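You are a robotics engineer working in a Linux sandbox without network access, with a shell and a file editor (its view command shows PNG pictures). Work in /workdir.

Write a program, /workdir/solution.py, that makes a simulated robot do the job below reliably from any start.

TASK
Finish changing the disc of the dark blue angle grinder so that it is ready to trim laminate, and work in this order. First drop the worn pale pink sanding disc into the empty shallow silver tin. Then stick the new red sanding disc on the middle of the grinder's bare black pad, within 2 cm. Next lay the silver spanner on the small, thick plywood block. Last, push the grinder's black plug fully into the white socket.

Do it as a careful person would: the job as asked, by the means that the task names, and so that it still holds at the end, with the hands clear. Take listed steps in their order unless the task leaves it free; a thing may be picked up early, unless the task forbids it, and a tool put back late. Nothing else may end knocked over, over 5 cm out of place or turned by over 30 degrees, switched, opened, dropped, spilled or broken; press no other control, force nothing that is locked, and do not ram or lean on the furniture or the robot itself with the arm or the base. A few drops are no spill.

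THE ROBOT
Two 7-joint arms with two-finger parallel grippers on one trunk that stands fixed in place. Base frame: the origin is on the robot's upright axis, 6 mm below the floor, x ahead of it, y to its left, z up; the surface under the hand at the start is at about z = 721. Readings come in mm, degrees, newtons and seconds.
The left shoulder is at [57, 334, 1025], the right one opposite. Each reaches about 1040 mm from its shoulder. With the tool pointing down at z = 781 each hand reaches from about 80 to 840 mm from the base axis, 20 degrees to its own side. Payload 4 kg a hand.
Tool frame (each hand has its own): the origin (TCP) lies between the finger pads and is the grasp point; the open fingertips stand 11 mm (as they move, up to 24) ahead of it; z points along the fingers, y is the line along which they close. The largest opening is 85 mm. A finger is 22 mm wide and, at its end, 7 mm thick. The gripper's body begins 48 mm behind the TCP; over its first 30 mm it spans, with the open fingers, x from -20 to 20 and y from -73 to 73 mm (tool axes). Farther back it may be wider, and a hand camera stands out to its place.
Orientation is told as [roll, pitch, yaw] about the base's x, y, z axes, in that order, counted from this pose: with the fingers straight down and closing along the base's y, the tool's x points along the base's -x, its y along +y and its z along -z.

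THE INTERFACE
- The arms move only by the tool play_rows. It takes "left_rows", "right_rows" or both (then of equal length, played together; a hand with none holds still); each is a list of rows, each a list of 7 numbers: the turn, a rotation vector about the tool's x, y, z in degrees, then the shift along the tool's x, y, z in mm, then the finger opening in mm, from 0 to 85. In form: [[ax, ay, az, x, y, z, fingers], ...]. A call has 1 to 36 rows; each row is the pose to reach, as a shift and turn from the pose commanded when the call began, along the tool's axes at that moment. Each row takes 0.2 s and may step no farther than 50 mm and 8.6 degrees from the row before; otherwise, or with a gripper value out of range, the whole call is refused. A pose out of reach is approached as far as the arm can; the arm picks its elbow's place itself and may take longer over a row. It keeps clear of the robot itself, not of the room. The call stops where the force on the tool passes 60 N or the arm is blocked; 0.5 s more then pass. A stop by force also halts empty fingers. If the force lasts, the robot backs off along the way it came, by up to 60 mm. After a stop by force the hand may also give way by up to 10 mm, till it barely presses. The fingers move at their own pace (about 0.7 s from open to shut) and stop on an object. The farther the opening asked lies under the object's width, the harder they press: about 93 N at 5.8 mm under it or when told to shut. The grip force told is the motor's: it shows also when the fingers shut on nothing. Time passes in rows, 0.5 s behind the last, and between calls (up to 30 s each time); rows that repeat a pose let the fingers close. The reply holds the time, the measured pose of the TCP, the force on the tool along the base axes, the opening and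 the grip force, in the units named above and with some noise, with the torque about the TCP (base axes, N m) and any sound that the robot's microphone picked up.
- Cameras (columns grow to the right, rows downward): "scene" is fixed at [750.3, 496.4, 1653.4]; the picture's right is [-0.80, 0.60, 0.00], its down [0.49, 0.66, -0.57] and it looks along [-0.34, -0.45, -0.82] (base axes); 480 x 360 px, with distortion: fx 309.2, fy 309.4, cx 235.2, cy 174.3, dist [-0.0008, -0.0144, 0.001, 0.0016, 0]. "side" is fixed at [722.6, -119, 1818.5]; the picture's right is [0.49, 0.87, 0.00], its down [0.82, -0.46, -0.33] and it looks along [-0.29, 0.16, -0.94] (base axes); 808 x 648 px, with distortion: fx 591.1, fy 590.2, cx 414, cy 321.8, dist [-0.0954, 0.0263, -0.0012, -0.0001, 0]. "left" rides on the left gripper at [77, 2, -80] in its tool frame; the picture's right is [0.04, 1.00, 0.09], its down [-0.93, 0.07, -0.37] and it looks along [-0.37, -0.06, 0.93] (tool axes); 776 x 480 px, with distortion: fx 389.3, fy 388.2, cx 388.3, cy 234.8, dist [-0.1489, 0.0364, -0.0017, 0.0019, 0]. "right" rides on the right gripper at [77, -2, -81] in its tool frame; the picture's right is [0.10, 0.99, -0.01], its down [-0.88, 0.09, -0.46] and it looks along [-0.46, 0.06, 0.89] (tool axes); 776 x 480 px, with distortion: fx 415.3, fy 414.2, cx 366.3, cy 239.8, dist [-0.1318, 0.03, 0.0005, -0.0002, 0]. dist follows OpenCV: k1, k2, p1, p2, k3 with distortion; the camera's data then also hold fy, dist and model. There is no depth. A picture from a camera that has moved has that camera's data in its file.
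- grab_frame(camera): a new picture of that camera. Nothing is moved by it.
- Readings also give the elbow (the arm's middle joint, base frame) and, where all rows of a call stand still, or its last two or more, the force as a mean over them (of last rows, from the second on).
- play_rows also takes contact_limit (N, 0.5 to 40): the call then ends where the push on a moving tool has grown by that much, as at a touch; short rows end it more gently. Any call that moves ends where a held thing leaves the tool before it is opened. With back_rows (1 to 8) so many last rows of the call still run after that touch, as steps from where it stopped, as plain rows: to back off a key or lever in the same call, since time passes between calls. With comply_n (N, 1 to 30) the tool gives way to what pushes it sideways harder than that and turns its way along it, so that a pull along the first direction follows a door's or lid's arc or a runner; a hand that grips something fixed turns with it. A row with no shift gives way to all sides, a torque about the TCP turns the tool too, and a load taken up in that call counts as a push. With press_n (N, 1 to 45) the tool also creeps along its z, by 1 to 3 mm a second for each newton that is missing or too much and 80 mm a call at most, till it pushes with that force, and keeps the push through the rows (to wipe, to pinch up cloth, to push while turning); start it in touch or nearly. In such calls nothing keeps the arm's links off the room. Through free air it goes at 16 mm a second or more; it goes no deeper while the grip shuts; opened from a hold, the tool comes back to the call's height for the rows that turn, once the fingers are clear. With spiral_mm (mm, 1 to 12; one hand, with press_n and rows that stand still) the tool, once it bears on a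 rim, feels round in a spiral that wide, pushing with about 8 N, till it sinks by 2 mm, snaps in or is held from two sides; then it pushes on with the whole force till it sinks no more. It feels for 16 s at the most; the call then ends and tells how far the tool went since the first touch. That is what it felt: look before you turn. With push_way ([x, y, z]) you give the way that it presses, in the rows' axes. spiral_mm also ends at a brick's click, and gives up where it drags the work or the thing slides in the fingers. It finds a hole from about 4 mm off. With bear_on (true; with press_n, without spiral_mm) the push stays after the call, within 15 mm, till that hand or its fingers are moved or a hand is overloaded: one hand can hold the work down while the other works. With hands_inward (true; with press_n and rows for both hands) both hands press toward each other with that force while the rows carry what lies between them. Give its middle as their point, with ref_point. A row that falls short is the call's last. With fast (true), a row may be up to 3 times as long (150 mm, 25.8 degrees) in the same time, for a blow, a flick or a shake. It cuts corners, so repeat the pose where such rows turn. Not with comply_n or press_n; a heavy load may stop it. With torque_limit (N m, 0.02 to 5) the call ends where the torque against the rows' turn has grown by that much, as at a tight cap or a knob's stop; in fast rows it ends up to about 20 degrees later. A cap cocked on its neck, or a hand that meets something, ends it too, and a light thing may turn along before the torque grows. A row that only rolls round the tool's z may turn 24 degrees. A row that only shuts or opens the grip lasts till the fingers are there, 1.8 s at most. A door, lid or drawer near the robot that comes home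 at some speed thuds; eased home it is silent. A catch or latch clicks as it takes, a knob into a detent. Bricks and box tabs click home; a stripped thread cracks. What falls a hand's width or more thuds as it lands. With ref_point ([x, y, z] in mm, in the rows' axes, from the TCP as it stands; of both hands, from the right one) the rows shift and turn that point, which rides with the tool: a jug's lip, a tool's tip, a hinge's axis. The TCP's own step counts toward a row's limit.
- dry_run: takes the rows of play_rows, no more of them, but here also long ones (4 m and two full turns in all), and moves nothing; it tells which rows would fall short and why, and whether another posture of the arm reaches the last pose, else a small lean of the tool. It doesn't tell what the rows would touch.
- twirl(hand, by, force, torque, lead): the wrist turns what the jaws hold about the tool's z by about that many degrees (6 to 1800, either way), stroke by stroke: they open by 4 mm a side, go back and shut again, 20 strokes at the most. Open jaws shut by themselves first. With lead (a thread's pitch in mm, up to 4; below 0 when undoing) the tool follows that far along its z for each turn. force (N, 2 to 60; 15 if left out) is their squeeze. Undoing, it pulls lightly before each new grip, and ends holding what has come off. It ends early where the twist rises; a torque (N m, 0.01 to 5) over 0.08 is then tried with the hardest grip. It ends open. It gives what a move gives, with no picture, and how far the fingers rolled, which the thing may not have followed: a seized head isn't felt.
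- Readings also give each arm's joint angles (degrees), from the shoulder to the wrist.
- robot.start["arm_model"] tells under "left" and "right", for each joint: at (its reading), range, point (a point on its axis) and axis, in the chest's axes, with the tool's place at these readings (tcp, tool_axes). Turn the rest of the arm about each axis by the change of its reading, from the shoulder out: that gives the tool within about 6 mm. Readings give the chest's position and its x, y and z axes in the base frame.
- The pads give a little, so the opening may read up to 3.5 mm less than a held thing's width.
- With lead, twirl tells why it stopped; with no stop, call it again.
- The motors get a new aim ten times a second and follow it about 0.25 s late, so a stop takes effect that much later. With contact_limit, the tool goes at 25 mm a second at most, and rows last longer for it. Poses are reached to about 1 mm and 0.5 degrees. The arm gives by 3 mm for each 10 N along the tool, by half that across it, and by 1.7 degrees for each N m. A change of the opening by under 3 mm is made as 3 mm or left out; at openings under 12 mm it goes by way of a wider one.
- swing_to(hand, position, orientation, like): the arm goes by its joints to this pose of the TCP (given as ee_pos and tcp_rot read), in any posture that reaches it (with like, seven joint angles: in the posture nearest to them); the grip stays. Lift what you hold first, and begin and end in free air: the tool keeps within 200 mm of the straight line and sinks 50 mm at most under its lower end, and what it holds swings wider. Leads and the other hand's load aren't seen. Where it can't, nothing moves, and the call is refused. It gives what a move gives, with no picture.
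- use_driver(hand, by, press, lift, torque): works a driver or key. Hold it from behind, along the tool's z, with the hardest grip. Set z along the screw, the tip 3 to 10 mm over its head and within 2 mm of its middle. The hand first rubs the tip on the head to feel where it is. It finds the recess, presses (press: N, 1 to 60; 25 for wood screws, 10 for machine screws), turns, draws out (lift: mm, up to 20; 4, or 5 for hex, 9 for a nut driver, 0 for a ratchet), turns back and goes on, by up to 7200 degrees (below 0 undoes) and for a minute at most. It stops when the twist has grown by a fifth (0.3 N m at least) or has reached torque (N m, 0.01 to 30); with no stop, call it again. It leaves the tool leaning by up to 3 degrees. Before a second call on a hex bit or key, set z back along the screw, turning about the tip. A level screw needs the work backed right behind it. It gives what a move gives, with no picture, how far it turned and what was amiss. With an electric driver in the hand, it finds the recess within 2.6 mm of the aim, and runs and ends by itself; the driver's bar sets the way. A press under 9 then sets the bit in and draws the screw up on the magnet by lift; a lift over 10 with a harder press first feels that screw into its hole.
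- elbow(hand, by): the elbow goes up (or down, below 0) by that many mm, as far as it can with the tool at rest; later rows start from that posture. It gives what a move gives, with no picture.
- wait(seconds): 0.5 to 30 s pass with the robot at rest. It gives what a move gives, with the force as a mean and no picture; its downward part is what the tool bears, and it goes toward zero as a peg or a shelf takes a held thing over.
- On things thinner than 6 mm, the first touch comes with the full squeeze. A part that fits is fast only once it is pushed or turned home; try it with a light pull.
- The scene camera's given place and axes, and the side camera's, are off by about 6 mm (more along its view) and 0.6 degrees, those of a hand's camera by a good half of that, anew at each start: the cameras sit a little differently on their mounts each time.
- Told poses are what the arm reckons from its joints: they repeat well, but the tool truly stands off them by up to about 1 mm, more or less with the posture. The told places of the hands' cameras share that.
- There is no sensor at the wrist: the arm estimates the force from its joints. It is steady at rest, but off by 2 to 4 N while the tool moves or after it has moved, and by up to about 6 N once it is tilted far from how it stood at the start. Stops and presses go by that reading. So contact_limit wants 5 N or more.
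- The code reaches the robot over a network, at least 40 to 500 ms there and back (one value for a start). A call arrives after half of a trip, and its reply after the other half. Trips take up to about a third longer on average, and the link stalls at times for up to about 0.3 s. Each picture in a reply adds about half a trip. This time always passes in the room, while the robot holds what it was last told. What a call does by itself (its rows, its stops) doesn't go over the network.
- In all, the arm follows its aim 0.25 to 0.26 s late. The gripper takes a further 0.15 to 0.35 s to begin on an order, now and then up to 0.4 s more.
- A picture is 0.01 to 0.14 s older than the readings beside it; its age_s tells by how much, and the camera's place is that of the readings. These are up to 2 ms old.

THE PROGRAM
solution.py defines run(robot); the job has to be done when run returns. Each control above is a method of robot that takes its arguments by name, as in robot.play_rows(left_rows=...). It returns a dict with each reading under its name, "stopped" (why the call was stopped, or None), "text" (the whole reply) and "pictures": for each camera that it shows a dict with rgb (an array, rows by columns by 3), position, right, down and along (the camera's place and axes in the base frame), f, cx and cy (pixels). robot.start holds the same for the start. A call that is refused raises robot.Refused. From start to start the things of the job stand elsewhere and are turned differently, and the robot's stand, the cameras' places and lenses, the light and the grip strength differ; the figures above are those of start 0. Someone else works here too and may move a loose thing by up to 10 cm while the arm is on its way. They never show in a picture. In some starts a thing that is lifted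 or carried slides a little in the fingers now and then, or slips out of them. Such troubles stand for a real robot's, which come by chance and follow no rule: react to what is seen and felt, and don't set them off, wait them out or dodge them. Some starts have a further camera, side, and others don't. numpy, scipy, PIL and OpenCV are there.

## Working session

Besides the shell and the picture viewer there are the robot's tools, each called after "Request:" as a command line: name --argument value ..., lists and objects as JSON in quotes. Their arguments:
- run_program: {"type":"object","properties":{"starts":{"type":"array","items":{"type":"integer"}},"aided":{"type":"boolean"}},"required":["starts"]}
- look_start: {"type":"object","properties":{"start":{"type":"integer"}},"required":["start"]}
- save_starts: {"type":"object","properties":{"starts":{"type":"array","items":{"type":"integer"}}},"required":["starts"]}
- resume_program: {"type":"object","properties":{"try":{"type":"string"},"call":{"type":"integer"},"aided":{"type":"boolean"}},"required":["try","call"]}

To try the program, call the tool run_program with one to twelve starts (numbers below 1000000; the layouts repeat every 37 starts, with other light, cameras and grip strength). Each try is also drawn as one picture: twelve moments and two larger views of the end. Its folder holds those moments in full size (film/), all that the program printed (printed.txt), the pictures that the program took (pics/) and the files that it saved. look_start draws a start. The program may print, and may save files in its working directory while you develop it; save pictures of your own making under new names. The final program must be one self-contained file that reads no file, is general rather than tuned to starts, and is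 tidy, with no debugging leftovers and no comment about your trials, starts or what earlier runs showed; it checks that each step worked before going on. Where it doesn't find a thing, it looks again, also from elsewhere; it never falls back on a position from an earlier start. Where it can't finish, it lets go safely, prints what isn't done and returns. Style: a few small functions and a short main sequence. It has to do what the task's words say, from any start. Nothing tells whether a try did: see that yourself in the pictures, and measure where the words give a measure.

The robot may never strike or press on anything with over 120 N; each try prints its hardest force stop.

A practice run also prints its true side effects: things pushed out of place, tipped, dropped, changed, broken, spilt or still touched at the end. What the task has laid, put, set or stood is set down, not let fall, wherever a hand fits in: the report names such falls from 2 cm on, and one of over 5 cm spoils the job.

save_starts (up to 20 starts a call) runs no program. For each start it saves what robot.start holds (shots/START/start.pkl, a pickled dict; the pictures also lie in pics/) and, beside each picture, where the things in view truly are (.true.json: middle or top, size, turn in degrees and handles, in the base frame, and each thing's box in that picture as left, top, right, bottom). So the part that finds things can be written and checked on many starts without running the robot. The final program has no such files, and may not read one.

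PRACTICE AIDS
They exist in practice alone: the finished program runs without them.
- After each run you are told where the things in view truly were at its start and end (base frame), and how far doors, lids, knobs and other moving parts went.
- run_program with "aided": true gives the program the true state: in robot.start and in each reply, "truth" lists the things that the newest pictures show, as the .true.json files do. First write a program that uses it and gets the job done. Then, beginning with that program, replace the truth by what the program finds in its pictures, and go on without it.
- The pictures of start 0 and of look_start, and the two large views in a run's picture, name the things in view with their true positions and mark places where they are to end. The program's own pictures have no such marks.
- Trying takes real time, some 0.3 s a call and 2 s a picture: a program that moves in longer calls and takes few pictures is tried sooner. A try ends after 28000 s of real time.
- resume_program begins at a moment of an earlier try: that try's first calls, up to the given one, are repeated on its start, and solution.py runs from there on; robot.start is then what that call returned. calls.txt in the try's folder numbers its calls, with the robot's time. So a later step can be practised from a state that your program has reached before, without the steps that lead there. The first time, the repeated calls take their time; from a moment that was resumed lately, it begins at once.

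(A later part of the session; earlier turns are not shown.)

Request:
run_program --starts '[160,161,162,163,164,165,166,167,168,169,170,171]'

```text
start 160: the program ran to its end; ended at 428 s after 183 calls; force stops 0; side effects: none; picture: runs/074_start160/film.png
truly, at the start (base frame, mm): used sanding disc middle [530.0, -111.0, 834.0], turned 94.0 degrees; shallow tin middle [772.0, -104.0, 745.0], turned -106.0 degrees; new coarse disc middle [508.0, 75.0, 793.0], turned 94.0 degrees; grinder pad face top [663.0, 370.0, 817.0], turned 94.0 degrees; spanner middle [702.0, 85.0, 724.0], turned 72.0 degrees; plywood block middle [490.0, 216.0, 729.0], turned -31.0 degrees; grinder plug middle [430.0, -243.0, 741.0], turned -111.0 degrees; socket middle [414.0, -412.0, 751.0], turned 94.0 degrees; glue spreader middle [644.0, 195.0, 997.0], turned 88.0 degrees; cut-off glue bottle middle [644.0, 195.0, 858.0], turned 63.0 degrees; small wax polish tin middle [508.0, 75.0, 757.0], turned 94.0 degrees; wood stain tin middle [550.0, -104.0, 777.0], turned 94.0 degrees; claw hammer middle [580.0, -401.0, 735.0], turned 101.0 degrees; grinder cord middle [368.0, 236.0, 727.0]; amber screw tub middle [682.0, -243.0, 759.0], turned 96.0 degrees; laminate chip middle [658.0, -288.0, 721.0], turned 147.0 degrees
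truly, at the end (base frame, mm): used sanding disc middle [776.0, -105.0, 725.0], turned 107.0 degrees; shallow tin middle [772.0, -104.0, 745.0], turned -106.0 degrees; new coarse disc middle [667.0, 370.0, 818.0], turned 44.0 degrees; grinder pad face top [663.0, 370.0, 817.0], turned 94.0 degrees; spanner middle [491.0, 216.0, 741.0], turned 0.0 degrees; plywood block middle [490.0, 216.0, 729.0], turned -31.0 degrees; grinder plug middle [414.0, -412.0, 765.0], turned -86.0 degrees; socket middle [414.0, -412.0, 751.0], turned 94.0 degrees; glue spreader middle [644.0, 195.0, 997.0], turned 88.0 degrees; grinder pad middle [663.0, 370.0, 811.0], turned to -0.5 degrees (shut 0.0, open 360.0); angle grinder middle [548.0, 362.0, 756.0], turned 4.0 degrees; grinder switch middle [572.0, 331.0, 750.0], slid to 0.0 (shut 0.0, open 11.0); flat file middle [591.0, 442.0, 723.0], turned -173.0 degrees
truly, parts that move: grinder pad turns from 0 (shut) to 360 (open) degrees: 0 at the start, -0.5 to 0 on the way, -0.5 at the end; grinder switch slides from 0 (shut) to 11 (open) mm: 0 at the start, 0 to 0 on the way, 0 at the end

start 161: the program ran to its end; ended at 442 s after 182 calls; force stops 0; side effects: none; picture: runs/074_start161/film.png
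truly, at the start (base frame, mm): used sanding disc middle [570.0, -76.0, 935.0], turned 93.0 degrees; shallow tin middle [752.0, -95.0, 835.0], turned 175.0 degrees; new coarse disc middle [549.0, 132.0, 884.0], turned 93.0 degrees; grinder pad face top [729.0, 461.0, 915.0], turned 93.0 degrees; spanner middle [728.0, 132.0, 811.0], turned -101.0 degrees; plywood block middle [477.0, 265.0, 816.0], turned 83.0 degrees; grinder plug middle [434.0, -175.0, 829.0], turned -105.0 degrees; socket middle [435.0, -413.0, 843.0], turned 93.0 degrees; glue spreader middle [661.0, 260.0, 1120.0], turned 83.0 degrees; cut-off glue bottle middle [661.0, 260.0, 963.0], turned 58.0 degrees; small wax polish tin middle [549.0, 132.0, 845.0], turned 93.0 degrees; grinder cord middle [402.0, 305.0, 812.0]; wood stain tin middle [593.0, -70.0, 871.0], turned 93.0 degrees; grinder switch middle [626.0, 418.0, 840.0], slid to 0.0 (shut 0.0, open 12.0); angle grinder middle [599.0, 453.0, 847.0], turned 3.0 degrees
truly, at the end (base frame, mm): used sanding disc middle [752.0, -100.0, 812.0], turned 47.0 degrees; shallow tin middle [752.0, -95.0, 835.0], turned 175.0 degrees; new coarse disc middle [732.0, 460.0, 916.0], turned 64.0 degrees; grinder pad face top [729.0, 461.0, 915.0], turned 93.0 degrees; spanner middle [476.0, 262.0, 829.0], turned -141.0 degrees; plywood block middle [477.0, 265.0, 816.0], turned 83.0 degrees; grinder plug middle [435.0, -413.0, 857.0], turned -86.0 degrees; socket middle [435.0, -413.0, 843.0], turned 93.0 degrees; glue spreader middle [661.0, 260.0, 1120.0], turned 83.0 degrees; angle grinder middle [599.0, 453.0, 847.0], turned 3.0 degrees; grinder switch middle [626.0, 418.0, 840.0], slid to 0.0 (shut 0.0, open 12.0); cut-off glue bottle middle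 [661.0, 260.0, 963.0], turned 58.0 degrees; grinder cord middle [425.0, 278.0, 814.0]; grinder pad middle [729.0, 461.0, 909.0], turned to 0.0 degrees (shut 0.0, open 360.0); flat file middle [668.0, 559.0, 810.0], turned -175.0 degrees; claw hammer middle [622.0, -404.0, 823.0], turned 100.0 degrees
truly, parts that move: grinder switch slides from 0 (shut) to 12 (open) mm: 0 at the start, 0 to 0 on the way, 0 at the end; grinder pad turns from 0 (shut) to 360 (open) degrees: 0 at the start, 0 to 0.1 on the way, 0 at the end; spindle lock button slides from 0 (shut) to 4 (open) mm: -0 at the start, -0 to -0 on the way, -0 at the end

start 162: the program ran to its end; ended at 455 s after 182 calls; force stops 0; side effects: none; picture: runs/074_start162/film.png
truly, at the start (base frame, mm): used sanding disc middle [517.0, -96.0, 842.0], turned 94.0 degrees; shallow tin middle [688.0, -110.0, 751.0], turned 115.0 degrees; new coarse disc middle [496.0, 93.0, 792.0], turned 94.0 degrees; grinder pad face top [656.0, 392.0, 824.0], turned 94.0 degrees; spanner middle [723.0, 108.0, 730.0], turned 137.0 degrees; plywood block middle [403.0, 255.0, 735.0], turned 152.0 degrees; grinder plug middle [425.0, -89.0, 747.0], turned -29.0 degrees; socket middle [397.0, -402.0, 757.0], turned 94.0 degrees; glue spreader middle [595.0, 257.0, 993.0], turned 99.0 degrees; cut-off glue bottle middle [595.0, 257.0, 859.0], turned 74.0 degrees; wood stain tin middle [537.0, -90.0, 784.0], turned 94.0 degrees; claw hammer middle [566.0, -392.0, 740.0], turned 101.0 degrees; small wax polish tin middle [496.0, 93.0, 759.0], turned 94.0 degrees; amber screw tub middle [679.0, -242.0, 765.0], turned 74.0 degrees; grinder pad middle [656.0, 392.0, 818.0], turned to 0.0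 degrees (shut 0.0, open 360.0); grinder switch middle [563.0, 353.0, 755.0], slid to 0.0 (shut 0.0, open 11.0)
truly, at the end (base frame, mm): used sanding disc middle [690.0, -110.0, 731.0], turned 100.0 degrees; shallow tin middle [688.0, -110.0, 751.0], turned 115.0 degrees; new coarse disc middle [653.0, 394.0, 825.0], turned 33.0 degrees; grinder pad face top [656.0, 392.0, 824.0], turned 93.0 degrees; spanner middle [395.0, 258.0, 747.0], turned 154.0 degrees; plywood block middle [403.0, 255.0, 735.0], turned 152.0 degrees; grinder plug middle [397.0, -402.0, 771.0], turned -86.0 degrees; socket middle [397.0, -402.0, 757.0], turned 94.0 degrees; glue spreader middle [595.0, 257.0, 993.0], turned 99.0 degrees; cut-off glue bottle middle [595.0, 257.0, 859.0], turned 74.0 degrees; grinder pad middle [656.0, 392.0, 818.0], turned to -0.8 degrees (shut 0.0, open 360.0); angle grinder middle [538.0, 384.0, 762.0], turned 4.0 degrees; grinder switch middle [563.0, 353.0, 755.0], slid to 0.0 (shut 0.0, open 11.0); flat file middle [605.0, 461.0, 728.0], turned -173.0 degrees
truly, parts that move: grinder pad turns from 0 (shut) to 360 (open) degrees: 0 at the start, -0.8 to 0.1 on the way, -0.8 at the end; grinder switch slides from 0 (shut) to 11 (open) mm: 0 at the start, 0 to 0 on the way, 0 at the end

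start 163: the program ran to its end; ended at 486 s after 185 calls; force stops 0; side effects: none; picture: runs/074_start163/film.png
truly, at the start (base frame, mm): used sanding disc middle [535.0, -103.0, 804.0], turned 94.0 degrees; shallow tin middle [755.0, -111.0, 717.0], turned -4.0 degrees; new coarse disc middle [514.0, 78.0, 764.0], turned 94.0 degrees; grinder pad face top [666.0, 365.0, 787.0], turned 94.0 degrees; spanner middle [706.0, 39.0, 697.0], turned 100.0 degrees; plywood block middle [459.0, 251.0, 701.0], turned -167.0 degrees; grinder plug middle [486.0, -311.0, 714.0], turned -119.0 degrees; socket middle [421.0, -397.0, 722.0], turned 94.0 degrees; glue spreader middle [659.0, 193.0, 930.0], turned 143.0 degrees; cut-off glue bottle middle [659.0, 192.0, 811.0], turned 118.0 degrees; wood stain tin middle [554.0, -97.0, 748.0], turned 94.0 degrees; small wax polish tin middle [514.0, 78.0, 728.0], turned 94.0 degrees; claw hammer middle [583.0, -386.0, 706.0], turned 101.0 degrees; grinder switch middle [578.0, 327.0, 721.0], slid to 0.0 (shut 0.0, open 10.0); grinder pad middle [666.0, 365.0, 781.0], turned to 0.0 degrees (shut 0.0, open 360.0); angle grinder middle [554.0, 357.0, 727.0], turned 4.0 degrees
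truly, at the end (base frame, mm): used sanding disc middle [759.0, -110.0, 698.0], turned 35.0 degrees; shallow tin middle [755.0, -111.0, 717.0], turned -4.0 degrees; new coarse disc middle [672.0, 365.0, 788.0], turned 44.0 degrees; grinder pad face top [666.0, 365.0, 787.0], turned 94.0 degrees; spanner middle [459.0, 250.0, 713.0], turned -166.0 degrees; plywood block middle [459.0, 251.0, 701.0], turned -167.0 degrees; grinder plug middle [421.0, -397.0, 736.0], turned -85.0 degrees; socket middle [421.0, -397.0, 722.0], turned 94.0 degrees; glue spreader middle [659.0, 193.0, 930.0], turned 143.0 degrees; grinder pad middle [666.0, 365.0, 781.0], turned to -0.4 degrees (shut 0.0, open 360.0)
truly, parts that move: grinder switch slides from 0 (shut) to 10 (open) mm: 0 at the start, 0 to 0 on the way, 0 at the end; grinder pad turns from 0 (shut) to 360 (open) degrees: 0 at the start, -0.6 to 0 on the way, -0.4 at the end

start 164: the program ran to its end; ended at 450 s after 183 calls; force stops 0; side effects: none; picture: runs/074_start164/film.png
truly, at the start (base frame, mm): used sanding disc middle [546.0, -119.0, 813.0], turned 94.0 degrees; shallow tin middle [703.0, -122.0, 726.0], turned -161.0 degrees; new coarse disc middle [523.0, 61.0, 766.0], turned 94.0 degrees; grinder pad face top [674.0, 348.0, 796.0], turned 94.0 degrees; spanner middle [731.0, 14.0, 706.0], turned -171.0 degrees; plywood block middle [438.0, 210.0, 711.0], turned 8.0 degrees; grinder plug middle [411.0, -214.0, 720.0], turned -81.0 degrees; socket middle [434.0, -412.0, 731.0], turned 94.0 degrees; glue spreader middle [675.0, 161.0, 950.0], turned 84.0 degrees; claw hammer middle [594.0, -401.0, 716.0], turned 101.0 degrees; cut-off glue bottle middle [676.0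, 161.0, 826.0], turned 59.0 degrees; wood stain tin middle [565.0, -113.0, 757.0], turned 94.0 degrees; laminate chip middle [669.0, -288.0, 703.0], turned -125.0 degrees; grinder pad middle [674.0, 348.0, 790.0], turned to 0.0 degrees (shut 0.0, open 360.0); grinder switch middle [586.0, 309.0, 730.0], slid to 0.0 (shut 0.0, open 10.0); angle grinder middle [562.0, 339.0, 736.0], turned 4.0 degrees
truly, at the end (base frame, mm): used sanding disc middle [703.0, -123.0, 707.0], turned 20.0 degrees; shallow tin middle [703.0, -122.0, 726.0], turned -161.0 degrees; new coarse disc middle [667.0, 351.0, 797.0], turned 47.0 degrees; grinder pad face top [674.0, 348.0, 796.0], turned 95.0 degrees; spanner middle [435.0, 210.0, 722.0], turned -171.0 degrees; plywood block middle [438.0, 210.0, 711.0], turned 8.0 degrees; grinder plug middle [434.0, -412.0, 745.0], turned -86.0 degrees; socket middle [434.0, -412.0, 731.0], turned 94.0 degrees
truly, parts that move: grinder pad turns from 0 (shut) to 360 (open) degrees: 0 at the start, -0.3 to 0.7 on the way, 0.7 at the end; grinder switch slides from 0 (shut) to 10 (open) mm: 0 at the start, 0 to 0 on the way, 0 at the end

start 165: the program ran to its end; ended at 436 s after 183 calls; force stops 0; side effects: none; picture: runs/074_start165/film.png
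truly, at the start (base frame, mm): used sanding disc middle [535.0, -111.0, 830.0], turned 88.0 degrees; shallow tin middle [789.0, 7.0, 740.0], turned -125.0 degrees; new coarse disc middle [532.0, 77.0, 784.0], turned 88.0 degrees; grinder pad face top [720.0, 355.0, 812.0], turned 88.0 degrees; spanner middle [637.0, -6.0, 719.0], turned 94.0 degrees; plywood block middle [439.0, 229.0, 724.0], turned 90.0 degrees; grinder plug middle [440.0, -67.0, 736.0], turned 179.0 degrees; socket middle [386.0, -400.0, 746.0], turned 88.0 degrees; glue spreader middle [726.0, 231.0, 969.0], turned 122.0 degrees; wood stain tin middle [555.0, -107.0, 772.0], turned 88.0 degrees; cut-off glue bottle middle [726.0, 231.0, 842.0], turned 97.0 degrees; claw hammer middle [554.0, -407.0, 730.0], turned 95.0 degrees; small wax polish tin middle [532.0, 77.0, 750.0], turned 88.0 degrees; amber screw tub middle [702.0, -246.0, 754.0], turned 108.0 degrees; grinder switch middle [625.0, 326.0, 744.0], slid to 0.0 (shut 0.0, open 11.0); grinder cord middle [411.0, 313.0, 718.0]
truly, at the end (base frame, mm): used sanding disc middle [793.0, 5.0, 720.0], turned 84.0 degrees; shallow tin middle [790.0, 7.0, 740.0], turned -125.0 degrees; new coarse disc middle [720.0, 354.0, 813.0], turned 48.0 degrees; grinder pad face top [720.0, 355.0, 812.0], turned 89.0 degrees; spanner middle [438.0, 227.0, 737.0], turned 90.0 degrees; plywood block middle [439.0, 228.0, 724.0], turned 90.0 degrees; grinder plug middle [386.0, -399.0, 760.0], turned 88.0 degrees; socket middle [386.0, -400.0, 746.0], turned 88.0 degrees; glue spreader middle [726.0, 231.0, 969.0], turned 122.0 degrees
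truly, parts that move: grinder switch slides from 0 (shut) to 11 (open) mm: 0 at the start, 0 to 0 on the way, 0 at the end; grinder pad turns from 0 (shut) to 360 (open) degrees: 0 at the start, 0 to 0.6 on the way, 0.6 at the end

start 166: the program ran to its end; ended at 494 s after 210 calls; force stops 0; side effects: none; picture: runs/074_start166/film.png
truly, at the start (base frame, mm): used sanding disc middle [569.0, -130.0, 890.0], turned 88.0 degrees; shallow tin middle [802.0, -154.0, 794.0], turned -94.0 degrees; new coarse disc middle [567.0, 71.0, 843.0], turned 88.0 degrees; grinder pad face top [766.0, 369.0, 871.0], turned 88.0 degrees; spanner middle [727.0, -16.0, 771.0], turned -178.0 degrees; plywood block middle [561.0, 206.0, 776.0], turned -35.0 degrees; grinder plug middle [550.0, -222.0, 790.0], turned 111.0 degrees; socket middle [412.0, -440.0, 801.0], turned 88.0 degrees; small wax polish tin middle [567.0, 71.0, 805.0], turned 88.0 degrees; wood stain tin middle [592.0, -126.0, 828.0], turned 88.0 degrees; glue spreader middle [765.0, 250.0, 1064.0], turned 157.0 degrees; grinder cord middle [444.0, 280.0, 776.0]; claw hammer middle [592.0, -447.0, 782.0], turned 95.0 degrees; cut-off glue bottle middle [765.0, 250.0, 916.0], turned 132.0 degrees; grinder switch middle [665.0, 337.0, 798.0], slid to 0.0 (shut 0.0, open 11.0); angle grinder middle [642.0, 373.0, 805.0], turned -2.0 degrees
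truly, at the end (base frame, mm): used sanding disc middle [806.0, -154.0, 772.0], turned 98.0 degrees; shallow tin middle [802.0, -154.0, 794.0], turned -94.0 degrees; new coarse disc middle [771.0, 368.0, 872.0], turned 42.0 degrees; grinder pad face top [766.0, 369.0, 871.0], turned 92.0 degrees; spanner middle [561.0, 205.0, 789.0], turned 145.0 degrees; plywood block middle [562.0, 206.0, 776.0], turned -35.0 degrees; grinder plug middle [412.0, -439.0, 816.0], turned 88.0 degrees; socket middle [412.0, -440.0, 801.0], turned 88.0 degrees; glue spreader middle [765.0, 250.0, 1064.0], turned 157.0 degrees; claw hammer middle [592.0, -447.0, 782.0], turned 95.0 degrees; grinder cord middle [420.0, 250.0, 781.0]; angle grinder middle [642.0, 373.0, 805.0], turned -2.0 degrees; grinder switch middle [665.0, 337.0, 798.0], slid to 0.0 (shut 0.0, open 11.0)
truly, parts that move: grinder switch slides from 0 (shut) to 11 (open) mm: 0 at the start, 0 to 0 on the way, 0 at the end; grinder pad turns from 0 (shut) to 360 (open) degrees: 0 at the start, 0 to 3.8 on the way, 3.8 at the end
plug stopped in row 5 (right hand): the held thing left the tool; the commanded pose is now the measured one

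start 167: the program ran to its end; ended at 441 s after 183 calls; force stops 0; side effects: none; picture: runs/074_start167/film.png
truly, at the start (base frame, mm): used sanding disc middle [501.0, -145.0, 938.0], turned 87.0 degrees; shallow tin middle [713.0, -186.0, 838.0], turned -88.0 degrees; new coarse disc middle [503.0, 65.0, 889.0], turned 87.0 degrees; grinder pad face top [717.0, 374.0, 919.0], turned 87.0 degrees; spanner middle [772.0, 3.0, 814.0], turned 157.0 degrees; plywood block middle [521.0, 220.0, 819.0], turned -67.0 degrees; grinder plug middle [392.0, -331.0, 833.0], turned -95.0 degrees; socket middle [332.0, -466.0, 846.0], turned 87.0 degrees; small wax polish tin middle [503.0, 65.0, 849.0], turned 87.0 degrees; glue spreader middle [696.0, 226.0, 1123.0], turned 106.0 degrees; cut-off glue bottle middle [696.0, 226.0, 966.0], turned 81.0 degrees; wood stain tin middle [525.0, -141.0, 874.0], turned 87.0 degrees; grinder cord middle [389.0, 272.0, 815.0]; grinder switch middle [610.0, 342.0, 843.0], slid to 0.0 (shut 0.0, open 12.0); angle grinder middle [586.0, 380.0, 850.0], turned -3.0 degrees; grinder pad middle [717.0, 374.0, 912.0], turned to 0.0 degrees (shut 0.0, open 360.0)
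truly, at the end (base frame, mm): used sanding disc middle [716.0, -187.0, 815.0], turned 116.0 degrees; shallow tin middle [713.0, -186.0, 838.0], turned -88.0 degrees; new coarse disc middle [717.0, 374.0, 919.0], turned 18.0 degrees; grinder pad face top [717.0, 374.0, 919.0], turned 88.0 degrees; spanner middle [522.0, 219.0, 832.0], turned -67.0 degrees; plywood block middle [521.0, 220.0, 819.0], turned -67.0 degrees; grinder plug middle [332.0, -466.0, 859.0], turned -93.0 degrees; socket middle [332.0, -466.0, 846.0], turned 87.0 degrees; claw hammer middle [519.0, -476.0, 827.0], turned 94.0 degrees; angle grinder middle [586.0, 380.0, 850.0], turned -3.0 degrees; glue spreader middle [696.0, 226.0, 1123.0], turned 106.0 degrees; grinder switch middle [610.0, 342.0, 843.0], slid to 0.0 (shut 0.0, open 12.0); grinder pad middle [717.0, 374.0, 912.0], turned to 0.2 degrees (shut 0.0, open 360.0); flat file middle [645.0, 463.0, 813.0], turned -180.0 degrees; grinder cord middle [387.0, 254.0, 816.0]; laminate chip middle [627.0, -369.0, 811.0], turned -113.0 degrees
truly, parts that move: grinder switch slides from 0 (shut) to 12 (open) mm: 0 at the start, 0 to 0 on the way, 0 at the end; grinder pad turns from 0 (shut) to 360 (open) degrees: 0 at the start, 0 to 0.2 on the way, 0.2 at the end

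start 168: the program ran to its end; ended at 442 s after 181 calls; force stops 0; side effects: none; picture: runs/074_start168/film.png
truly, at the start (base frame, mm): used sanding disc middle [534.0, -107.0, 819.0], turned 88.0 degrees; shallow tin middle [699.0, -133.0, 732.0], turned 73.0 degrees; new coarse disc middle [531.0, 77.0, 781.0], turned 88.0 degrees; grinder pad face top [713.0, 349.0, 802.0], turned 88.0 degrees; spanner middle [693.0, 3.0, 711.0], turned -121.0 degrees; plywood block middle [505.0, 212.0, 715.0], turned 116.0 degrees; grinder plug middle [462.0, -171.0, 728.0], turned -126.0 degrees; socket middle [390.0, -390.0, 737.0], turned 88.0 degrees; glue spreader middle [700.0, 219.0, 955.0], turned 92.0 degrees; cut-off glue bottle middle [700.0, 219.0, 831.0], turned 67.0 degrees; wood stain tin middle [554.0, -103.0, 763.0], turned 88.0 degrees; small wax polish tin middle [531.0, 77.0, 744.0], turned 88.0 degrees; claw hammer middle [552.0, -396.0, 721.0], turned 95.0 degrees; grinder switch middle [620.0, 320.0, 736.0], slid to 0.0 (shut 0.0, open 10.0); grinder pad middle [713.0, 349.0, 796.0], turned to 0.0 degrees (shut 0.0, open 360.0); grinder cord middle [405.0, 278.0, 713.0]
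truly, at the end (base frame, mm): used sanding disc middle [703.0, -132.0, 712.0], turned 106.0 degrees; shallow tin middle [699.0, -133.0, 732.0], turned 73.0 degrees; new coarse disc middle [718.0, 348.0, 803.0], turned 39.0 degrees; grinder pad face top [713.0, 349.0, 802.0], turned 89.0 degrees; spanner middle [507.0, 212.0, 727.0], turned -63.0 degrees; plywood block middle [505.0, 212.0, 715.0], turned 116.0 degrees; grinder plug middle [390.0, -390.0, 751.0], turned -91.0 degrees; socket middle [390.0, -390.0, 737.0], turned 88.0 degrees; glue spreader middle [700.0, 219.0, 955.0], turned 92.0 degrees
truly, parts that move: grinder switch slides from 0 (shut) to 10 (open) mm: 0 at the start, 0 to 0 on the way, 0 at the end; grinder pad turns from 0 (shut) to 360 (open) degrees: 0 at the start, 0 to 0.6 on the way, 0.6 at the end

start 169: the program ran to its end; ended at 558 s after 214 calls; force stops 0; side effects: none; picture: runs/074_start169/film.png
truly, at the start (base frame, mm): used sanding disc middle [514.0, -62.0, 812.0], turned 91.0 degrees; shallow tin middle [719.0, 10.0, 725.0], turned 13.0 degrees; new coarse disc middle [502.0, 119.0, 772.0], turned 91.0 degrees; grinder pad face top [668.0, 397.0, 795.0], turned 91.0 degrees; spanner middle [745.0, 100.0, 705.0], turned 167.0 degrees; plywood block middle [418.0, 249.0, 709.0], turned -153.0 degrees; grinder plug middle [410.0, -200.0, 721.0], turned -24.0 degrees; socket middle [385.0, -347.0, 730.0], turned 91.0 degrees; glue spreader middle [592.0, 251.0, 965.0], turned 176.0 degrees; cut-off glue bottle middle [592.0, 251.0, 833.0], turned 151.0 degrees; grinder pad middle [668.0, 397.0, 789.0], turned to 0.0 degrees (shut 0.0, open 360.0); grinder switch middle [578.0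, 364.0, 729.0], slid to 0.0 (shut 0.0, open 10.0); angle grinder middle [556.0, 394.0, 735.0], turned 1.0 degrees; small wax polish tin middle [502.0, 119.0, 736.0], turned 91.0 degrees; wood stain tin middle [533.0, -56.0, 756.0], turned 91.0 degrees; grinder cord middle [377.0, 282.0, 709.0]
truly, at the end (base frame, mm): used sanding disc middle [723.0, 11.0, 706.0], turned 82.0 degrees; shallow tin middle [722.0, 8.0, 725.0], turned 14.0 degrees; new coarse disc middle [671.0, 396.0, 795.0], turned 41.0 degrees; grinder pad face top [668.0, 397.0, 795.0], turned 91.0 degrees; spanner middle [419.0, 243.0, 721.0], turned -156.0 degrees; plywood block middle [418.0, 249.0, 709.0], turned -153.0 degrees; grinder plug middle [385.0, -347.0, 744.0], turned -89.0 degrees; socket middle [385.0, -347.0, 730.0], turned 91.0 degrees; glue spreader middle [592.0, 251.0, 965.0], turned 176.0 degrees; cut-off glue bottle middle [592.0, 251.0, 833.0], turned 151.0 degrees; grinder pad middle [668.0, 397.0, 789.0], turned to 0.0 degrees (shut 0.0, open 360.0); angle grinder middle [556.0, 394.0, 735.0], turned 1.0 degrees
truly, parts that move: grinder pad turns from 0 (shut) to 360 (open) degrees: 0 at the start, 0 to 0 on the way, 0 at the end; grinder switch slides from 0 (shut) to 10 (open) mm: 0 at the start, 0 to 0 on the way, 0 at the end
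spanner the fingers missed the spanner
spanner the fingers missed the spanner

start 170: the program ran to its end; ended at 450 s after 185 calls; force stops 0; side effects: none; picture: runs/074_start170/film.png
truly, at the start (base frame, mm): used sanding disc middle [532.0, -80.0, 928.0], turned 96.0 degrees; shallow tin middle [788.0, -13.0, 828.0], turned 87.0 degrees; new coarse disc middle [503.0, 127.0, 876.0], turned 96.0 degrees; grinder pad face top [670.0, 462.0, 909.0], turned 96.0 degrees; spanner middle [637.0, 35.0, 805.0], turned 121.0 degrees; plywood block middle [467.0, 272.0, 810.0], turned -1.0 degrees; grinder plug middle [501.0, -253.0, 824.0], turned 123.0 degrees; socket middle [411.0, -422.0, 836.0], turned 96.0 degrees; glue spreader middle [679.0, 263.0, 1096.0], turned 70.0 degrees; cut-off glue bottle middle [679.0, 263.0, 948.0], turned 45.0 degrees; small wax polish tin middle [503.0, 127.0, 838.0], turned 96.0 degrees; grinder switch middle [568.0, 416.0, 833.0], slid to 0.0 (shut 0.0, open 12.0); grinder cord middle [353.0, 356.0, 806.0]; angle grinder middle [540.0, 449.0, 840.0], turned 6.0 degrees; grinder pad middle [670.0, 462.0, 902.0], turned to 0.0 degrees (shut 0.0, open 360.0); wood stain tin middle [555.0, -73.0, 864.0], turned 96.0 degrees
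truly, at the end (base frame, mm): used sanding disc middle [792.0, -12.0, 806.0], turned 75.0 degrees; shallow tin middle [788.0, -13.0, 828.0], turned 87.0 degrees; new coarse disc middle [666.0, 463.0, 909.0], turned 66.0 degrees; grinder pad face top [670.0, 462.0, 909.0], turned 97.0 degrees; spanner middle [463.0, 271.0, 824.0], turned -180.0 degrees; plywood block middle [467.0, 272.0, 810.0], turned -1.0 degrees; grinder plug middle [411.0, -422.0, 850.0], turned 96.0 degrees; socket middle [411.0, -422.0, 836.0], turned 96.0 degrees; angle grinder middle [540.0, 449.0, 840.0], turned 6.0 degrees; glue spreader middle [679.0, 263.0, 1096.0], turned 70.0 degrees; grinder pad middle [670.0, 462.0, 902.0], turned to 1.0 degrees (shut 0.0, open 360.0); grinder switch middle [568.0, 416.0, 833.0], slid to 0.0 (shut 0.0, open 12.0); grinder cord middle [335.0, 334.0, 808.0]; flat file middle [586.0, 540.0, 803.0], turned -171.0 degrees; cut-off glue bottle middle [679.0, 263.0, 948.0], turned 45.0 degrees; claw hammer middle [595.0, -406.0, 817.0], turned 101.0 degrees
truly, parts that move: grinder switch slides from 0 (shut) to 12 (open) mm: 0 at the start, 0 to 0 on the way, 0 at the end; grinder pad turns from 0 (shut) to 360 (open) degrees: 0 at the start, 0 to 1 on the way, 1 at the end

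start 171: the program ran to its end; ended at 524 s after 197 calls; force stops 0; side effects: none; picture: runs/074_start171/film.png
truly, at the start (base frame, mm): used sanding disc middle [502.0, -49.0, 810.0], turned 95.0 degrees; shallow tin middle [674.0, -65.0, 724.0], turned 63.0 degrees; new coarse disc middle [478.0, 130.0, 763.0], turned 95.0 degrees; grinder pad face top [626.0, 418.0, 794.0], turned 95.0 degrees; spanner middle [681.0, 116.0, 704.0], turned 48.0 degrees; plywood block middle [444.0, 236.0, 709.0], turned -178.0 degrees; grinder plug middle [397.0, -232.0, 720.0], turned 100.0 degrees; socket middle [392.0, -342.0, 729.0], turned 95.0 degrees; glue spreader middle [622.0, 286.0, 968.0], turned 78.0 degrees; wood stain tin middle [520.0, -43.0, 755.0], turned 95.0 degrees; cut-off glue bottle middle [622.0, 286.0, 834.0], turned 53.0 degrees; claw hammer middle [552.0, -330.0, 713.0], turned 102.0 degrees; laminate chip middle [631.0, -222.0, 701.0], turned 148.0 degrees; amber screw tub middle [709.0, -181.0, 737.0], turned 95.0 degrees; small wax polish tin middle [478.0, 131.0, 731.0], turned 95.0 degrees; grinder pad middle [626.0, 418.0, 788.0], turned to 0.0 degrees (shut 0.0, open 360.0)
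truly, at the end (base frame, mm): used sanding disc middle [679.0, -65.0, 705.0], turned 91.0 degrees; shallow tin middle [674.0, -65.0, 724.0], turned 62.0 degrees; new coarse disc middle [619.0, 417.0, 794.0], turned 52.0 degrees; grinder pad face top [627.0, 416.0, 794.0], turned 94.0 degrees; spanner middle [449.0, 236.0, 721.0], turned 3.0 degrees; plywood block middle [444.0, 236.0, 709.0], turned -178.0 degrees; grinder plug middle [392.0, -342.0, 744.0], turned 96.0 degrees; socket middle [392.0, -342.0, 729.0], turned 95.0 degrees; glue spreader middle [622.0, 286.0, 968.0], turned 78.0 degrees; grinder pad middle [627.0, 416.0, 788.0], turned to 1.2 degrees (shut 0.0, open 360.0); cut-off glue bottle middle [622.0, 286.0, 834.0], turned 53.0 degrees; angle grinder middle [514.0, 411.0, 734.0], turned 3.0 degrees; grinder switch middle [537.0, 380.0, 728.0], slid to 0.0 (shut 0.0, open 10.0)
truly, parts that move: grinder pad turns from 0 (shut) to 360 (open) degrees: 0 at the start, 0 to 1.2 on the way, 1.2 at the end; grinder switch slides from 0 (shut) to 10 (open) mm: 0 at the start, 0 to 0 on the way, 0 at the end
no snap
```

```bash
cd /workdir && for d in runs/074*; do echo $d $(grep -v " find " $d/log.txt | sed -n '/lay pitch/,$p' | grep "lay pitch\|on pad\|centred\| land " | cut -c15-60 | tr '\n' ';'); done
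```

```text
runs/074_start160 lay pitch 25 steep 58; on pad [2.3 0.6 3.9]; centred 2 3 0.12; land True 0.5; land True -0.1; land True -0.4;
runs/074_start161 lay pitch 25 steep 58; on pad [ 1.9 -1. 3.4]; centred 2 2 0.11; land True 0.5; land True 0.0; land True -1.7;
runs/074_start162 lay pitch 25 steep 58; on pad [-3.1 0.4 3.4]; centred 3 3 0.05; land True -1.6; land True -0.9; land True -5.1;
runs/074_start163 lay pitch 25 steep 58; on pad [ 4.4 -0.8 3.1]; centred 4 5 0.18; land True -1.1; land True -0.4; land True -1.2;
runs/074_start164 lay pitch 25 steep 58; on pad [-6.2 1.8 4.3]; centred 6 7 0.24; land True -0.9; land True -2.1; land True -0.2;
runs/074_start165 lay pitch 25 steep 58; on pad [-0.3 -0.1 3.3]; centred 0 0 0.0; land True -0.5; land True 0.2; land True -1.1;
runs/074_start166 lay pitch 25 steep 58; on pad [ 2.8 -0.8 4.3]; centred 3 4 0.26; land True 0.3; land True -0.5; land True -1.7;
runs/074_start167 lay pitch 32 steep 58; on pad [ 0.6 -0.3 2.2]; centred 1 1 0.0; land True 0.6; land True 2.6; land True -3.0;
runs/074_start168 lay pitch 25 steep 58; on pad [ 4.7 -0.9 2.8]; centred 5 5 0.13; land True -1.2; land True -0.5; land True -1.3;
runs/074_start169 lay pitch 25 steep 58; on pad [ 1.7 -0.3 4. ]; centred 2 2 0.0; land True 0.2; land True -2.0; land True -2.4; land True -1.7; land True -0.3;
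runs/074_start170 lay pitch 25 steep 58; on pad [-2.4 -0. 3.1]; centred 2 2 0.0; land True -0.3; land True 0.3; land True -2.5;
runs/074_start171 lay pitch 32 steep 58; on pad [-16.3 2.5 3.5]; centred 6 12 0.1; land True -0.1; land True 0.5; land True -2.9;
```

```bash
cd /workdir; ls; cat runs/074_start171/log.txt | tail -40; cat runs/074_start171/printed.txt | tail -20; wc -l src/*.py
```

```text
data
dev
final_a.py
final_b.py
final_c.py
pics
runs
shots
solution.py
src
src_034
src_038
src_051
src_053
src_061
src_069
start0
  391 c151 p46 find spanner 3 [433.4 179.6 704. ] 0.20 0.18 scale 0.91
  391 c151 p46 find spanner 3 [450.3 217.9 720.3] 0.20 0.22 scale 1.01
  391 c151 p46 find spanner 3 [483.6 236.1 703.9] 0.20 0.21 scale 1.01
  391 c151 p46 stayed plywood block [-0.3  0.3] 0.87
  391 c151 p46 on block [4.5 0.2 5. ]
  391 c151 p46 choose left [ 420.  480. 1140.    0.   -0.   70.] cost 1 gap 32 (18) play 25
  398 c153 p46 choose right [ 328. -262.  898.    2.   -5.   20.] cost 14 gap 104 (4) play 10
  404 c155 p47 choose right [ 382. -169.  898.   -5.   -1.  -80.] cost 6 gap 104 (5) play 24
  409 c157 p48 choose right [ 460. -214.  898.   -2.    5. -160.] cost 4 gap 102 (5) play 42
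  414 c159 p49 choose right [ 406. -307.  898.    5.    1. -260.] cost 6 gap 122 (5) play 28
  420 c161 p50 flips 0.66/0.82/0.142 0.66/0.71/0.142 -0.66/0.70/0.018 -0.66/0.68/0.016 0.62/0.54/0.038 -0.62/0.51/0.025 -0.64/0.48/0.023 0.63/0.48/0.043
  420 c161 p50 find plug 4 [ 394.1 -237.9  725.1] 0.24 0.82 scale 0.96
  420 c161 p50 in socket [  1.1 104.7 -13.3] [-0.39 -0.64  0.66]
  420 c161 p50 choose right [ 447. -298.  911.   -3.    4. -140.] cost 4 gap 133 (25) play 34
  427 c163 p51 choose right [ 381. -274.  911.   -5.   -1.  -80.] cost 6 gap 142 (30) play 26
  432 c165 p52 choose right [ 370. -343.  923.   -0.   10.    0.] cost 21 gap 141 (29) play 12
  437 c167 p53 holes -1.14 0.1
  437 c167 p53 find socket 3 [ 392.6 -342.2  738.2] 0.64 0.75 scale 0.93
  440 c168 p53 choose right [ 401. -260.  859.   19.    6. -181.] cost 124 gap 9 (29) play 23
  447 c170 p54 stayed plug [-0.4  0.7] 0.83
  457 c173 p54    grasp [ 397.2 -245.   746.9   19.2    5.9 -181.3] w 39.6
  460 c174 p54 as held [-20.2   0.   11.7] 39.6 0.961 0.85
  460 c174 p54 choose right [ 404. -334.  832.  -21.   29. -181.] cost 1 gap 23 (29) play 43
  463 c176 p54    load [ 393.9 -342.3  814.2] w 39.6
  463 c176 p55 in hand 0 [ 393.9 -342.3  814.2]
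  471 c179 p55    . right [ 404.7 -334.4  772.7  -23.8   29.8 -181.1] w 39.6 F [0.4, 0.5, 2.2]  stopped in row 5 (right hand): it sank and bears again, or is held from two sides; the commanded pose is now the measured one
  471 c179 p55 spiral [  0.5  -0.  -19.6  -2.7   1.1  -0.4]
  474 c180 p55 press [  0.7   0.1 -19.9  -2.9   1.4  -0.3]
  482 c181 p55    . right [ 403.8 -335.5  771.5  -20.3   29.4 -180.6] w 38.8 F [-3.2, 2.7, 43.2]  
  482 c181 p55 rock [ -0.4  -1.1 -20.8   0.8   0.7   0.1]
  486 c182 p55 comply [ -0.5  -1.1 -20.8   0.7   0.4   0.1]
  488 c183 p55 TROUBLE no snap
  494 c187 p55 choose right [ 380. -412.  926.    5.   -1. -280.] cost 7 gap 104 (29) play 27
  500 c189 p56 choose right [ 462. -343.  926.   -0.    5. -180.] cost 3 gap 156 (29) play 37
  506 c191 p57 choose right [ 404. -274.  926.   -5.    1. -100.] cost 6 gap 156 (29) play 32
  510 c193 p58 choose right [ 370. -335.  939.    3.    9.  -20.] cost 26 gap 161 (29) play 17
  516 c195 p59 flips 1.00/0.83/0.027 -0.99/0.78/0.019 1.00/0.63/0.029 -1.00/0.62/0.017 -0.97/0.34/0.031 -0.97/0.32/0.021 0.97/0.31/0.041 0.97/0.31/0.060
  516 c195 p59 find plug 4 [ 392.6 -342.4  752.6] 0.24 0.83 scale 0.97
  516 c195 p59 in socket [-0.  -0.1 14.4] [-0.    0.03  1.  ]
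  516 c195 p59 choose right [ 420. -480. 1140.    0.   -0.  -70.] cost 1 gap 182 (4) play 24
no snap
  280 src/a_arm.py
  102 src/b_view.py
  180 src/c_find.py
  110 src/d_plug.py
  180 src/e_shop.py
  476 src/f_steps.py
 1328 total
```

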